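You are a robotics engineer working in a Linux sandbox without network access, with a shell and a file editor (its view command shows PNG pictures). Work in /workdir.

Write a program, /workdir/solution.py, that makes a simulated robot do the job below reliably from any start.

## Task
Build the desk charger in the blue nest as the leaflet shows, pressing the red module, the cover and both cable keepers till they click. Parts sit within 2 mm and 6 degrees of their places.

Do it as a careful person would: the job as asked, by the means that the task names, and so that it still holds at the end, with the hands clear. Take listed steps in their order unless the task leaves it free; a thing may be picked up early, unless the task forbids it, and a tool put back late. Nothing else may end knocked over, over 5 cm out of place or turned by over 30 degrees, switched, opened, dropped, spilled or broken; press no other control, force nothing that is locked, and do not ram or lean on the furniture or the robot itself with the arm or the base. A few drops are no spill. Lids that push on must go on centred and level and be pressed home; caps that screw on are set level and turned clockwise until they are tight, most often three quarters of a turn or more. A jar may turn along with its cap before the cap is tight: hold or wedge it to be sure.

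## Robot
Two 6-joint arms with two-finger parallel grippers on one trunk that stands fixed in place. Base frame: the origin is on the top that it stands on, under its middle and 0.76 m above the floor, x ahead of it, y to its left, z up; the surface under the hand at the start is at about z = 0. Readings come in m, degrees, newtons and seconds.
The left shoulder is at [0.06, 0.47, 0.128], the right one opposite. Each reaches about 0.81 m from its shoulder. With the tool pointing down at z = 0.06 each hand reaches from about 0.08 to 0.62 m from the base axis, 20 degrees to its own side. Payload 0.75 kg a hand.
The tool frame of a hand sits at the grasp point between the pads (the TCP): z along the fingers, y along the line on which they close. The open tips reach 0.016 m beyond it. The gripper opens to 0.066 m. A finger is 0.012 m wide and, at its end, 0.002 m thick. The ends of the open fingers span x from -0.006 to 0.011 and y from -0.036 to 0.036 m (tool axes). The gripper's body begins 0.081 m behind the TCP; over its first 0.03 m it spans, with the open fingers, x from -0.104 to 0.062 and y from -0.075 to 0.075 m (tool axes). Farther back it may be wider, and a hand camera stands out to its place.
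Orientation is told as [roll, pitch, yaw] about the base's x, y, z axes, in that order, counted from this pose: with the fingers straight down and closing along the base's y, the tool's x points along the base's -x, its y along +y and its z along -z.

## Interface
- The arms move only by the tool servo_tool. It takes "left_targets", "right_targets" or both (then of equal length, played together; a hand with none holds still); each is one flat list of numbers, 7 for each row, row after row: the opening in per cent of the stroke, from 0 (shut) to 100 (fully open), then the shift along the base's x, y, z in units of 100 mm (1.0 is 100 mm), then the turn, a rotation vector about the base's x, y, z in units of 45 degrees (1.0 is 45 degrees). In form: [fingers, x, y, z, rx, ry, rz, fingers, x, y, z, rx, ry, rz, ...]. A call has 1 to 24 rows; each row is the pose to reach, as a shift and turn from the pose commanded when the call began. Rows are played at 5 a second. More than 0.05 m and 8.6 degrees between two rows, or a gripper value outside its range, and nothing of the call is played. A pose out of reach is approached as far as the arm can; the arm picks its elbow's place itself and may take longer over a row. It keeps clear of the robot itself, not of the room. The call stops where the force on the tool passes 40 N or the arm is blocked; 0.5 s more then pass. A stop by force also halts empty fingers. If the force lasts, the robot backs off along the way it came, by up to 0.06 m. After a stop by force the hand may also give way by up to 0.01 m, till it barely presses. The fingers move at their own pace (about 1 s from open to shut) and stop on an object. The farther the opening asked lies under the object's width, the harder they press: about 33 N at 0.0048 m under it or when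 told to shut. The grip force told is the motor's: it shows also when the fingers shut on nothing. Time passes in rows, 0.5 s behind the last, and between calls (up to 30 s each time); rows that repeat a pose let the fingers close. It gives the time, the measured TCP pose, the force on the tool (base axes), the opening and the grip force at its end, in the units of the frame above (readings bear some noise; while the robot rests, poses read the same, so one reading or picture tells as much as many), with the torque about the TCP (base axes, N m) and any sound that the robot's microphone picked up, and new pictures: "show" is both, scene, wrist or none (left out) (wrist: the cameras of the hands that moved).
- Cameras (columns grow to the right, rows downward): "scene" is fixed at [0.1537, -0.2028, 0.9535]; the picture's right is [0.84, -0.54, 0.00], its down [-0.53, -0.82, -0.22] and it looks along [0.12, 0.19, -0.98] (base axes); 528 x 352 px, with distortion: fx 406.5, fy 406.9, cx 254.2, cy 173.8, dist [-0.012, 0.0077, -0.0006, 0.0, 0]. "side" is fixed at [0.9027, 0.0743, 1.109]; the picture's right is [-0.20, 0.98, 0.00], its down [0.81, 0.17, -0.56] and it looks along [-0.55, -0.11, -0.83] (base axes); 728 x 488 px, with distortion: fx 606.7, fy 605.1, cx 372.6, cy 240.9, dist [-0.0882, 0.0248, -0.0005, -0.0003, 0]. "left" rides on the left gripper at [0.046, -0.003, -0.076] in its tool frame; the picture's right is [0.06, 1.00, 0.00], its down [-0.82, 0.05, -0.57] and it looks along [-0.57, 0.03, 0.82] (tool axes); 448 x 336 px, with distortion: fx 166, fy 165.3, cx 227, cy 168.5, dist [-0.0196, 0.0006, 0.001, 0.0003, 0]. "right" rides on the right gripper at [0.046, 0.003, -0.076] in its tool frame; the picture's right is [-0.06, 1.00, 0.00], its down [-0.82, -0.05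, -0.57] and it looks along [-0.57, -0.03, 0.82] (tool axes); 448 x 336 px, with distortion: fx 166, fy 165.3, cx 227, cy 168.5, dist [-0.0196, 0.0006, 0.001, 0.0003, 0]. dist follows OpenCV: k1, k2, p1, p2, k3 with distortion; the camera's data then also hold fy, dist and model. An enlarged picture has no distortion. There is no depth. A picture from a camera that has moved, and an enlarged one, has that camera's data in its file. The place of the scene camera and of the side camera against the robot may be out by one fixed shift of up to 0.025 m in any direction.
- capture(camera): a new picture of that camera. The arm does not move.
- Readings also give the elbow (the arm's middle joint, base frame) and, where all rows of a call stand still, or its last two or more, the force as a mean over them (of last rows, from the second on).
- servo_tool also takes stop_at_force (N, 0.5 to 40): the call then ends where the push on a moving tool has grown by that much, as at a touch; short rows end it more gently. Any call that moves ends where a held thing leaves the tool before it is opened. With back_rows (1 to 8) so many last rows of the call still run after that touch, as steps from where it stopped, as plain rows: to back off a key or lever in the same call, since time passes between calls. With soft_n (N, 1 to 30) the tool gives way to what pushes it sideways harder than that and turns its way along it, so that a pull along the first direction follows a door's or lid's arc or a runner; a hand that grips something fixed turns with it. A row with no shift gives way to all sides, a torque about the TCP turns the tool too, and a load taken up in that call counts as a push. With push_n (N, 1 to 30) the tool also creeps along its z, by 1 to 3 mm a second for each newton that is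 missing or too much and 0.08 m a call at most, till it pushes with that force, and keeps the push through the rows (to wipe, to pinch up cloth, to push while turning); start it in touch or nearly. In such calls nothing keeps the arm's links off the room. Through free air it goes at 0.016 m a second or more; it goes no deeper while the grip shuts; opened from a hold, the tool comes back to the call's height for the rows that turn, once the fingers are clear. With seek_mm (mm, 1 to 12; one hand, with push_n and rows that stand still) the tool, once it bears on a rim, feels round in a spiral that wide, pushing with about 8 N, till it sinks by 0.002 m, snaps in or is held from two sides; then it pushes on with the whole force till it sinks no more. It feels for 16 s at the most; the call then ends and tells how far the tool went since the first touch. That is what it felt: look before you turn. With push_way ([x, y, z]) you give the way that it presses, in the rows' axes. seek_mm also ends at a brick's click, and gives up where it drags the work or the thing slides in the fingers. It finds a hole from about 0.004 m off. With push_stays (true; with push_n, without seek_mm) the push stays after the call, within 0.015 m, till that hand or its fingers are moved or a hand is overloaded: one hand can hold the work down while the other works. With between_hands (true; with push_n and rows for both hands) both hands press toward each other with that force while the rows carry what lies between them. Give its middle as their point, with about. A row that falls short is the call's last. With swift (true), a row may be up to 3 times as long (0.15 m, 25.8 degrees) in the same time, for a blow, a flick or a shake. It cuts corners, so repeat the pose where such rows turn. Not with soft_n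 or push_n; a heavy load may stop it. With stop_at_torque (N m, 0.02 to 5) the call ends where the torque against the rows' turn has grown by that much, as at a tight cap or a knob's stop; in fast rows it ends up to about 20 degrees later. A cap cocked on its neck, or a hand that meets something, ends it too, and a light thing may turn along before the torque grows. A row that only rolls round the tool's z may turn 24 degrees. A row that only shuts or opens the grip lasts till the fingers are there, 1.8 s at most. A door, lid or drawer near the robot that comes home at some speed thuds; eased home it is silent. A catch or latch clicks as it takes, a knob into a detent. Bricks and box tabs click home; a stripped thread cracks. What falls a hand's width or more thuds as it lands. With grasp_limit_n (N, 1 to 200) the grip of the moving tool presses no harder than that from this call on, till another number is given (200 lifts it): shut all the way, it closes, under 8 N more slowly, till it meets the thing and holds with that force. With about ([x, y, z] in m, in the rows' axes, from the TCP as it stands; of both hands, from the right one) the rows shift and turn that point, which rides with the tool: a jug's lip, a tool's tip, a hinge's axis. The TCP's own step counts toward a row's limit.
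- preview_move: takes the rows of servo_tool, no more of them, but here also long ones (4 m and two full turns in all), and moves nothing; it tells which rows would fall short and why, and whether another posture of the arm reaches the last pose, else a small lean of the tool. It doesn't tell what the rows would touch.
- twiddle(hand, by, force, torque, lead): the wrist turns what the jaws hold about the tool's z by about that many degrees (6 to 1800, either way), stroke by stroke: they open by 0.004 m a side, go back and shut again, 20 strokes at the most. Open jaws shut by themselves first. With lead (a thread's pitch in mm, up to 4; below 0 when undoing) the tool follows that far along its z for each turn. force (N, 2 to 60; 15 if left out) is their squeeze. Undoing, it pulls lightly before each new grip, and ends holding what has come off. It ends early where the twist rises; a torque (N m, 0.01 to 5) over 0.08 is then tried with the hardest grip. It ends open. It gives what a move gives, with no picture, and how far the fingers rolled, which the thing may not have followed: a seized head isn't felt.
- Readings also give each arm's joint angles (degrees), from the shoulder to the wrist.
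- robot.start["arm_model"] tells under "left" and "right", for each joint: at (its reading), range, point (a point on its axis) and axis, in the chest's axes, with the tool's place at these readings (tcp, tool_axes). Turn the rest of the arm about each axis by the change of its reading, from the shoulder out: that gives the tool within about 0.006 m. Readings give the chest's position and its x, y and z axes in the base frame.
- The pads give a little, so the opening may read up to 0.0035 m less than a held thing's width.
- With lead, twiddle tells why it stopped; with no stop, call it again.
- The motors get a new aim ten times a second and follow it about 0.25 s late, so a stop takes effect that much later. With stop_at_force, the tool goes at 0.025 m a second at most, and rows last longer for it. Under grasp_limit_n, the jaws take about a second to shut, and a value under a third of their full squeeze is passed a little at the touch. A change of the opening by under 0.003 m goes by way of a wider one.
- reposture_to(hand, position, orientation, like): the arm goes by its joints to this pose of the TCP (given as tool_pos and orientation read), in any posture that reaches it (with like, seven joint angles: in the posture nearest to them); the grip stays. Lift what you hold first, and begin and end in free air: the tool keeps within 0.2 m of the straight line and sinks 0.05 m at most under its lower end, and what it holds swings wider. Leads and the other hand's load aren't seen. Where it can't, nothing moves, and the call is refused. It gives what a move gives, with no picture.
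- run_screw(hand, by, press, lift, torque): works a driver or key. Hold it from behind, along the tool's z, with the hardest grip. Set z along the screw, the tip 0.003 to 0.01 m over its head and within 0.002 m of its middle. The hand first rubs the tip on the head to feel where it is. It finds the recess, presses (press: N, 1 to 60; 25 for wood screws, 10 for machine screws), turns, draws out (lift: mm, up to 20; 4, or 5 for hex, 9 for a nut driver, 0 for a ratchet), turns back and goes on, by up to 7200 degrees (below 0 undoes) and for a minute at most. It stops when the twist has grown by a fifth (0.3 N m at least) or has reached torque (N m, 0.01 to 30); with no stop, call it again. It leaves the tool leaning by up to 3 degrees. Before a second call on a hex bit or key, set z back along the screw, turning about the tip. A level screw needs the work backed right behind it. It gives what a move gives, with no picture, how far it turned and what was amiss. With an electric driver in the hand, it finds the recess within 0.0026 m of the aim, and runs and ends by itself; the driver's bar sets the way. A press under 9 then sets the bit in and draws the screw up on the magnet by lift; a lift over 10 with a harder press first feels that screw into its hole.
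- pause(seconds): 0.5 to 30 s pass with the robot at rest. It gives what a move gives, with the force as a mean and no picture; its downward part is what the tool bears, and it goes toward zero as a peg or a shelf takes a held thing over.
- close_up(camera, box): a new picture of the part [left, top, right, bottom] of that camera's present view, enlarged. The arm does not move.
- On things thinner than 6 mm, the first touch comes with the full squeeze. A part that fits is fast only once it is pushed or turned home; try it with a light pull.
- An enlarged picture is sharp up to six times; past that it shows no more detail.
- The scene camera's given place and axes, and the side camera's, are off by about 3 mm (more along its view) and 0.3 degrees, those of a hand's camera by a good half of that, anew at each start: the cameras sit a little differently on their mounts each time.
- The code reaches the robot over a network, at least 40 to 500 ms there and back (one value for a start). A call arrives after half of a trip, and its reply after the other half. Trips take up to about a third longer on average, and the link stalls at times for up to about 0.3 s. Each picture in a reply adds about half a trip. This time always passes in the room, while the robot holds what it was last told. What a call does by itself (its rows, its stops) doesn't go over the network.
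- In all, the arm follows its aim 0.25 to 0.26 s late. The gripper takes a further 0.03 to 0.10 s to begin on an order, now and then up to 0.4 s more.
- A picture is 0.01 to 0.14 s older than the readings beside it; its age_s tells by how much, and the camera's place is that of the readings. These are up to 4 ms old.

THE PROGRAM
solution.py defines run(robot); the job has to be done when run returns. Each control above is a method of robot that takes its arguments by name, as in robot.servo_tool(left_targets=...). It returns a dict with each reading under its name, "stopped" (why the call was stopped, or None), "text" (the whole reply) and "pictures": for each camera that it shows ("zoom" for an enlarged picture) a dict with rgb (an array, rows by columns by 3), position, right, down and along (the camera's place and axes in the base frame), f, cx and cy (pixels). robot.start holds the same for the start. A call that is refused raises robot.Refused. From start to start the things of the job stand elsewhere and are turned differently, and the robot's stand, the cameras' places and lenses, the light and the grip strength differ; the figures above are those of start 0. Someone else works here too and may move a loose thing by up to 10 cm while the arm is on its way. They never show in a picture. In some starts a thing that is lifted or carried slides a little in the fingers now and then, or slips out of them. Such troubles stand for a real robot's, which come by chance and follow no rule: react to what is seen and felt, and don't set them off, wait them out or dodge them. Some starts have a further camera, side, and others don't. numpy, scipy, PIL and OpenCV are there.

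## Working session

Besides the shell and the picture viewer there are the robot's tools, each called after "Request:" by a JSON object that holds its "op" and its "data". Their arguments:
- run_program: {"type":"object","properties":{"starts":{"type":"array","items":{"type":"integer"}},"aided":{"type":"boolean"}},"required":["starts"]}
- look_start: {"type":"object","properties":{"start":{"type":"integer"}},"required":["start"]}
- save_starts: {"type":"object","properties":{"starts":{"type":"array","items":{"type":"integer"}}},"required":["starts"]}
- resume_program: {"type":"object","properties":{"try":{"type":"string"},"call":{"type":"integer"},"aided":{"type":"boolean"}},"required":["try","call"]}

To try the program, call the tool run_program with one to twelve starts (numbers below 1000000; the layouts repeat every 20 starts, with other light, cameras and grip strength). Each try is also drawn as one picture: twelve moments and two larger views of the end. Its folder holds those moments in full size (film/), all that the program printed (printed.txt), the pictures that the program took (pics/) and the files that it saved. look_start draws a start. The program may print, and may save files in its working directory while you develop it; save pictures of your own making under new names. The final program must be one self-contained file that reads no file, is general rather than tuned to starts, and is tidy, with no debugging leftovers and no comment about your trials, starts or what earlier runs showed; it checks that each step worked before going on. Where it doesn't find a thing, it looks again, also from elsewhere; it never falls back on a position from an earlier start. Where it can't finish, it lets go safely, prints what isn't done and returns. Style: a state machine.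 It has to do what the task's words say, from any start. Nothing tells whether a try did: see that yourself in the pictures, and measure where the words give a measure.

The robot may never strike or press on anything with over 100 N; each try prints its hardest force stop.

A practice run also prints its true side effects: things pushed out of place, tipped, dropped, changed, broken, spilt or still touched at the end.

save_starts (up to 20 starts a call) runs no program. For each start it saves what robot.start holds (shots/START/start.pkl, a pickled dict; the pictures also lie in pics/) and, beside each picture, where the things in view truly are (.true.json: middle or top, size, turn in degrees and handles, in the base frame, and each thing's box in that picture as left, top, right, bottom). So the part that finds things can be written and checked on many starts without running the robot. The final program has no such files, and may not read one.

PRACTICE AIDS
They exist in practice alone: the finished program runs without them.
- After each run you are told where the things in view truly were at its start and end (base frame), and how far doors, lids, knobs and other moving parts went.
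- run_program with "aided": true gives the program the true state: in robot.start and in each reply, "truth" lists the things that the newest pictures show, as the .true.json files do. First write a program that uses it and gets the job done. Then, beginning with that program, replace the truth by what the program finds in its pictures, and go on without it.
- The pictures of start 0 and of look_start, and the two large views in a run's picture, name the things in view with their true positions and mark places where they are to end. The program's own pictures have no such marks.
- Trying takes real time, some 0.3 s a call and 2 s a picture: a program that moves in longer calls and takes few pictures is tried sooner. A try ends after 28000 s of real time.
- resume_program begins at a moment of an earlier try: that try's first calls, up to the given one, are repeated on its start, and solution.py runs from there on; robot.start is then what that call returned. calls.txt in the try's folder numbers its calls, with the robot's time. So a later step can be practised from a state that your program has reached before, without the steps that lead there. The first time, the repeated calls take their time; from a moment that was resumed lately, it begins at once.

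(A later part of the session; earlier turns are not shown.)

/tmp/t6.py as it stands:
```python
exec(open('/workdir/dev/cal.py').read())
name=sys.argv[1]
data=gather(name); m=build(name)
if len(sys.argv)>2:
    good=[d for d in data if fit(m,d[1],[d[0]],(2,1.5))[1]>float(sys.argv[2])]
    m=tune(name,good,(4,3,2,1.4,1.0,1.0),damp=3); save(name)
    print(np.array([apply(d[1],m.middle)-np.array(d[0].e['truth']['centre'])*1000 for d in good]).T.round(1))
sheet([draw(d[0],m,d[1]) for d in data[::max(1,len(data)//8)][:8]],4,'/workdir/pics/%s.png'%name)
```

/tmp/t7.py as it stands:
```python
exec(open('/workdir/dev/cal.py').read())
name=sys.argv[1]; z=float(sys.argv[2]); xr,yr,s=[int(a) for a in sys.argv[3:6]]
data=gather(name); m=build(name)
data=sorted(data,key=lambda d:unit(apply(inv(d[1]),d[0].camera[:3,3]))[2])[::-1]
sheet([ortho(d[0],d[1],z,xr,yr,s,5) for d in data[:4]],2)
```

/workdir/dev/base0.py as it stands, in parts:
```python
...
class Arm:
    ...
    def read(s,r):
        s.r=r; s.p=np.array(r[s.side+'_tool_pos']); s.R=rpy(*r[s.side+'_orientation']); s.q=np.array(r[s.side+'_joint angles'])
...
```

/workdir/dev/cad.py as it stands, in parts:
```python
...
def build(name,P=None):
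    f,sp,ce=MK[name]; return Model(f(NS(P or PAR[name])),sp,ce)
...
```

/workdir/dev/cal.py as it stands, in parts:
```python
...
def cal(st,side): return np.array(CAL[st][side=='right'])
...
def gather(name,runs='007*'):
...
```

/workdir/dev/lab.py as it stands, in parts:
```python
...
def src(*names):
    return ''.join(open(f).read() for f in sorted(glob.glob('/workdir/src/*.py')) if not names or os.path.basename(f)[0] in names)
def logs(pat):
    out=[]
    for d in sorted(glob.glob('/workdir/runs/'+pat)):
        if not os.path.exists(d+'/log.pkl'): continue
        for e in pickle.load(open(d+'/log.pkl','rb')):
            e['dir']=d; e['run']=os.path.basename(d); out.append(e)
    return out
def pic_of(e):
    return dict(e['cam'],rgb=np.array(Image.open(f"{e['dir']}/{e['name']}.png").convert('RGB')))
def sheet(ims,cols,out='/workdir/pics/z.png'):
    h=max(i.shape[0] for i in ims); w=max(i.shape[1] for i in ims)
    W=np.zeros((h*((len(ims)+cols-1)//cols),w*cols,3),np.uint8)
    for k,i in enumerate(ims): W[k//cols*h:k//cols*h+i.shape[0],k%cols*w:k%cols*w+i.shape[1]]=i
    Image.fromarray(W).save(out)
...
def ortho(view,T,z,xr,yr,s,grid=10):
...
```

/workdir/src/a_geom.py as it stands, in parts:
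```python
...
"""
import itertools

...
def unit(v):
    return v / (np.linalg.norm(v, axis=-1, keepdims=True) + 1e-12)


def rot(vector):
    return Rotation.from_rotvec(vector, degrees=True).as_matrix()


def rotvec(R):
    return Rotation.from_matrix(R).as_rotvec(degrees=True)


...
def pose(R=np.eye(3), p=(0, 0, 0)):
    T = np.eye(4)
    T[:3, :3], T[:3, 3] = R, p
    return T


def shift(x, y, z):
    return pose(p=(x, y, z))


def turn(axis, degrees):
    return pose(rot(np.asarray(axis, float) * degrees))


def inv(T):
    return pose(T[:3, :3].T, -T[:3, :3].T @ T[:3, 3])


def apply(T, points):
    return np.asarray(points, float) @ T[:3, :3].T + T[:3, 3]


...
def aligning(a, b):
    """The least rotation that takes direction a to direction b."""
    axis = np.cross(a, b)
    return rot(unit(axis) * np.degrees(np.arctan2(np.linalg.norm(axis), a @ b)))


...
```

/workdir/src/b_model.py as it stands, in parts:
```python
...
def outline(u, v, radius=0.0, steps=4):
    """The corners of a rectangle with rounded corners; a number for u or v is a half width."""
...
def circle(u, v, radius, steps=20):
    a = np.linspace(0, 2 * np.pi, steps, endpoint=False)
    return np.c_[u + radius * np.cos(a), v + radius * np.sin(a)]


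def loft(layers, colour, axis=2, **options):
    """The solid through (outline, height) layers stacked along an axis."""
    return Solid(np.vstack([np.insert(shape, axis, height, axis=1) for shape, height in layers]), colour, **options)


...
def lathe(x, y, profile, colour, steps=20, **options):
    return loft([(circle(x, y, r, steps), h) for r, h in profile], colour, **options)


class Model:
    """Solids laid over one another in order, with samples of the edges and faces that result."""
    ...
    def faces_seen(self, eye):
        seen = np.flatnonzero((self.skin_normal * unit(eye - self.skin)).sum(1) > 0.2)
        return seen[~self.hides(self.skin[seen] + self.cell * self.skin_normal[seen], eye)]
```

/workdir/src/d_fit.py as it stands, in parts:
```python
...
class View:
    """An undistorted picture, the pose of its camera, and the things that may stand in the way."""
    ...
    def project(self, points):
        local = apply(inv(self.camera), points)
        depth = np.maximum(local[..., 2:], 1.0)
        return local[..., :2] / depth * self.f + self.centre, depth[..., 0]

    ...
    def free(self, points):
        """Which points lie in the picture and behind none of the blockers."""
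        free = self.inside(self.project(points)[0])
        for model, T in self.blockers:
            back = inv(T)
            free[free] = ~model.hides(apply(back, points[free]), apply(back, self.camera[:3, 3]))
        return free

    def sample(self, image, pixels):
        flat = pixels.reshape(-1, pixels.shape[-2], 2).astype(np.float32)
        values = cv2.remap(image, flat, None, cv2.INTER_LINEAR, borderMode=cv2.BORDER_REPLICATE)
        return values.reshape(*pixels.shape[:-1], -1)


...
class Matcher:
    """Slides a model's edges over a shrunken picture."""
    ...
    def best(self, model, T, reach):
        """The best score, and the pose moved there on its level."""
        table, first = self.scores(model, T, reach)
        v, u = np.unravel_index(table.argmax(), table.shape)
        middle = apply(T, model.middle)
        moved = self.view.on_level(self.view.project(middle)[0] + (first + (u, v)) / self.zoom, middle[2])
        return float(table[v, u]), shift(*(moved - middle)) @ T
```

Request:
{"op": "run_program", "data": {"starts": [7], "aided": true}}

```text
start 7: the program ran to its end; ended at 135 s after 74 calls; force stops 0; side effects: none; picture: runs/013_start7/film.png
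truly, at the start (base frame, m): assembly nest middle [0.179, -0.134, 0.011], turned 105.0 degrees; lower housing middle [0.457, 0.04, 0.02], turned -90.0 degrees; main board middle [0.308, -0.26, 0.02], turned -28.0 degrees; mains inlet middle [0.222, 0.046, 0.011], turned -91.0 degrees; blue port block middle [0.345, -0.148, 0.023], turned -165.0 degrees; orange port block middle [0.346, -0.082, 0.023], turned -73.0 degrees; cooling block middle [0.506, -0.225, 0.012], turned -180.0 degrees; light guide middle [0.177, 0.031, 0.016], turned 112.0 degrees; control module middle [0.325, 0.048, 0.018], turned -90.0 degrees; top cover middle [0.457, -0.088, 0.018], turned -90.0 degrees; cable keeper middle [0.275, 0.092, 0.008], turned 34.0 degrees; cable keeper middle [0.469, -0.186, 0.019], turned -88.0 degrees; closing jig middle [0.33, 0.17, 0.021], turned -90.0 degrees; kit tray middle [0.395, -0.072, 0.006], turned -90.0 degrees; feeder side door middle [0.445, -0.509, 0.271], turned to 0.0 degrees (shut 0.0, open 110.0); screwed charger board middle [0.475, 0.17, 0.02], turned -80.0 degrees
truly, at the end (base frame, m): assembly nest middle [0.179, -0.134, 0.011], turned 105.0 degrees; lower housing middle [0.457, 0.04, 0.02], turned -90.0 degrees; main board middle [0.308, -0.26, 0.02], turned -28.0 degrees; mains inlet middle [0.222, 0.046, 0.011], turned -91.0 degrees; blue port block middle [0.345, -0.148, 0.023], turned -165.0 degrees; orange port block middle [0.346, -0.082, 0.023], turned -73.0 degrees; cooling block middle [0.506, -0.225, 0.012], turned -180.0 degrees; light guide middle [0.177, 0.031, 0.016], turned 112.0 degrees; control module middle [0.325, 0.048, 0.018], turned -90.0 degrees; top cover middle [0.457, -0.088, 0.018], turned -90.0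 degrees; cable keeper middle [0.275, 0.092, 0.008], turned 34.0 degrees; cable keeper middle [0.469, -0.186, 0.019], turned -88.0 degrees; kit tray middle [0.395, -0.072, 0.006], turned -90.0 degrees; closing jig middle [0.33, 0.17, 0.021], turned -90.0 degrees; fitted charger board middle [0.291, 0.284, 0.01], turned -50.0 degrees; charger middle [0.3, 0.292, 0.01], turned -50.0 degrees
truly, parts that move: feeder side door turns from 0 (shut) to 110 (open) degrees: 0 at the start, 0 to 0 on the way, 0 at the end
.6, -0.7, -1.0]
8 [ 0.9 -0.3  0.8] [ 0.03 -0.06 -0.08 -0.16 -0.13  0.08] [ 71.2   2.7 104.1  -0.1  74.   11.2] [1.8, 3.2, 0.0]
9 [0.3 0.7 0.8] [ 0.06 -0.01 -0.15  0.1   0.14  0.13] [ 71.2   2.7 104.1   0.1  74.2  11.2] [-0.6, -2.7, -1.3]
10 [0.4 0.8 0.8] [ 0.07  0.01 -0.17  0.1   0.14  0.14] [ 71.2   2.7 104.1   0.1  74.2  11.2] [0.8, 1.2, -0.3]
11 [0.3 0.7 0.8] [ 0.06 -0.01 -0.15  0.1   0.14  0.13] [ 71.2   2.7 104.1   0.1  74.2  11.2] [-0.1, 0.5, 0.1]
12 [0.3 0.7 0.8] [ 0.06 -0.01 -0.15  0.1   0.14  0.13] [ 71.2   2.7 104.1   0.1  74.2  11.2] [0.3, 0.8, -1.1]
13 [0.3 0.7 0.8] [ 0.06 -0.01 -0.15  0.1   0.14  0.13] [ 71.2   2.7 104.1   0.1  74.2  11.2] [0.1, 4.7, 0.4]
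14 [-0.   0.7  0.8] [ 0.05 -0.   -0.16  0.12  0.24  0.12] [ 71.2   2.7 104.2   0.1  74.3  11.2] [2.7, 4.5, -0.4]
15 [-0.1  0.7  0.8] [ 0.04 -0.02 -0.14  0.12  0.23  0.11] [ 71.2   2.7 104.2   0.1  74.3  11.2] [0.5, 2.7, 0.6]
16 [-0.1  0.7  0.8] [ 0.04 -0.02 -0.14  0.12  0.23  0.11] [ 71.2   2.7 104.2   0.1  74.3  11.2] [-0.4, 3.2, -0.3]
17 [-0.2  0.7  0.8] [ 0.04 -0.03 -0.11  0.12  0.23  0.1 ] [ 71.2   2.6 104.2   0.1  74.3  11.2] [1.0, 2.9, -0.5]
18 [-2.1 -0.1  1. ] [ 0.04 -0.1  -0.07 -0.1   0.7   0.17] [ 71.2   2.6 104.2  -0.1  74.8  11.2] [-1.4, -6.6, -2.3]
19 [-2.1 -0.1  1.1] [ 0.1  -0.09 -0.1  -0.2   0.74  0.25] [ 71.2   2.7 104.1  -0.1  74.8  11.2] [-1.2, -5.8, -1.7]
20 [-2.  -0.1  1.2] [ 0.1  -0.08 -0.13 -0.2   0.76  0.25] [ 71.2   2.7 104.1  -0.1  74.9  11.3] [0.5, -5.6, -2.1]
21 [-1.9 -0.   1.2] [ 0.11 -0.06 -0.16 -0.2   0.76  0.26] [ 71.2   2.7 104.1  -0.1  74.9  11.3] [0.9, -0.1, -1.5]
22 [-2.7  0.3  1.3] [ 0.02 -0.04 -0.19  0.07  1.04  0.2 ] [ 71.2   2.7 104.1   0.   75.1  11.3] [-0.7, -3.6, -2.0]
23 [-2.7  0.5  1.4] [ 0.05 -0.06 -0.19  0.07  1.05  0.23] [ 71.2   2.7 104.1   0.1  75.1  11.3] [-0.1, -3.0, -1.0]
24 [-2.6  0.5  1.4] [ 0.06 -0.04 -0.21  0.07  1.06  0.24] [ 71.2   2.7 104.1   0.1  75.1  11.3] [0.1, -4.2, -0.5]
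25 [-2.5  0.6  1.4] [ 0.06 -0.02 -0.23  0.07  1.06  0.24] [ 71.2   2.7 104.1   0.1  75.1  11.3] [0.3, -0.2, 0.0]
26 [-2.6  0.7  1.4] [ 0.08 -0.03 -0.23  0.07  1.06  0.26] [ 71.2   2.7 104.1   0.1  75.1  11.3] [-0.6, -0.2, 0.5]
27 [-2.6  0.7  1.4] [ 0.08 -0.03 -0.23  0.07  1.06  0.26] [ 71.2   2.7 104.1   0.1  75.1  11.3] [-1.5, 0.8, -0.3]
28 [-2.6  0.7  1.4] [ 0.08 -0.03 -0.23  0.07  1.06  0.26] [ 71.2   2.7 104.1   0.1  75.1  11.3] [-0.7, 1.5, -0.7]
29 [-2.5  0.6  1.4] [ 0.06 -0.02 -0.23  0.07  1.06  0.24] [ 71.2   2.7 104.1   0.1  75.1  11.3] [-0.2, 1.2, -1.0]
```

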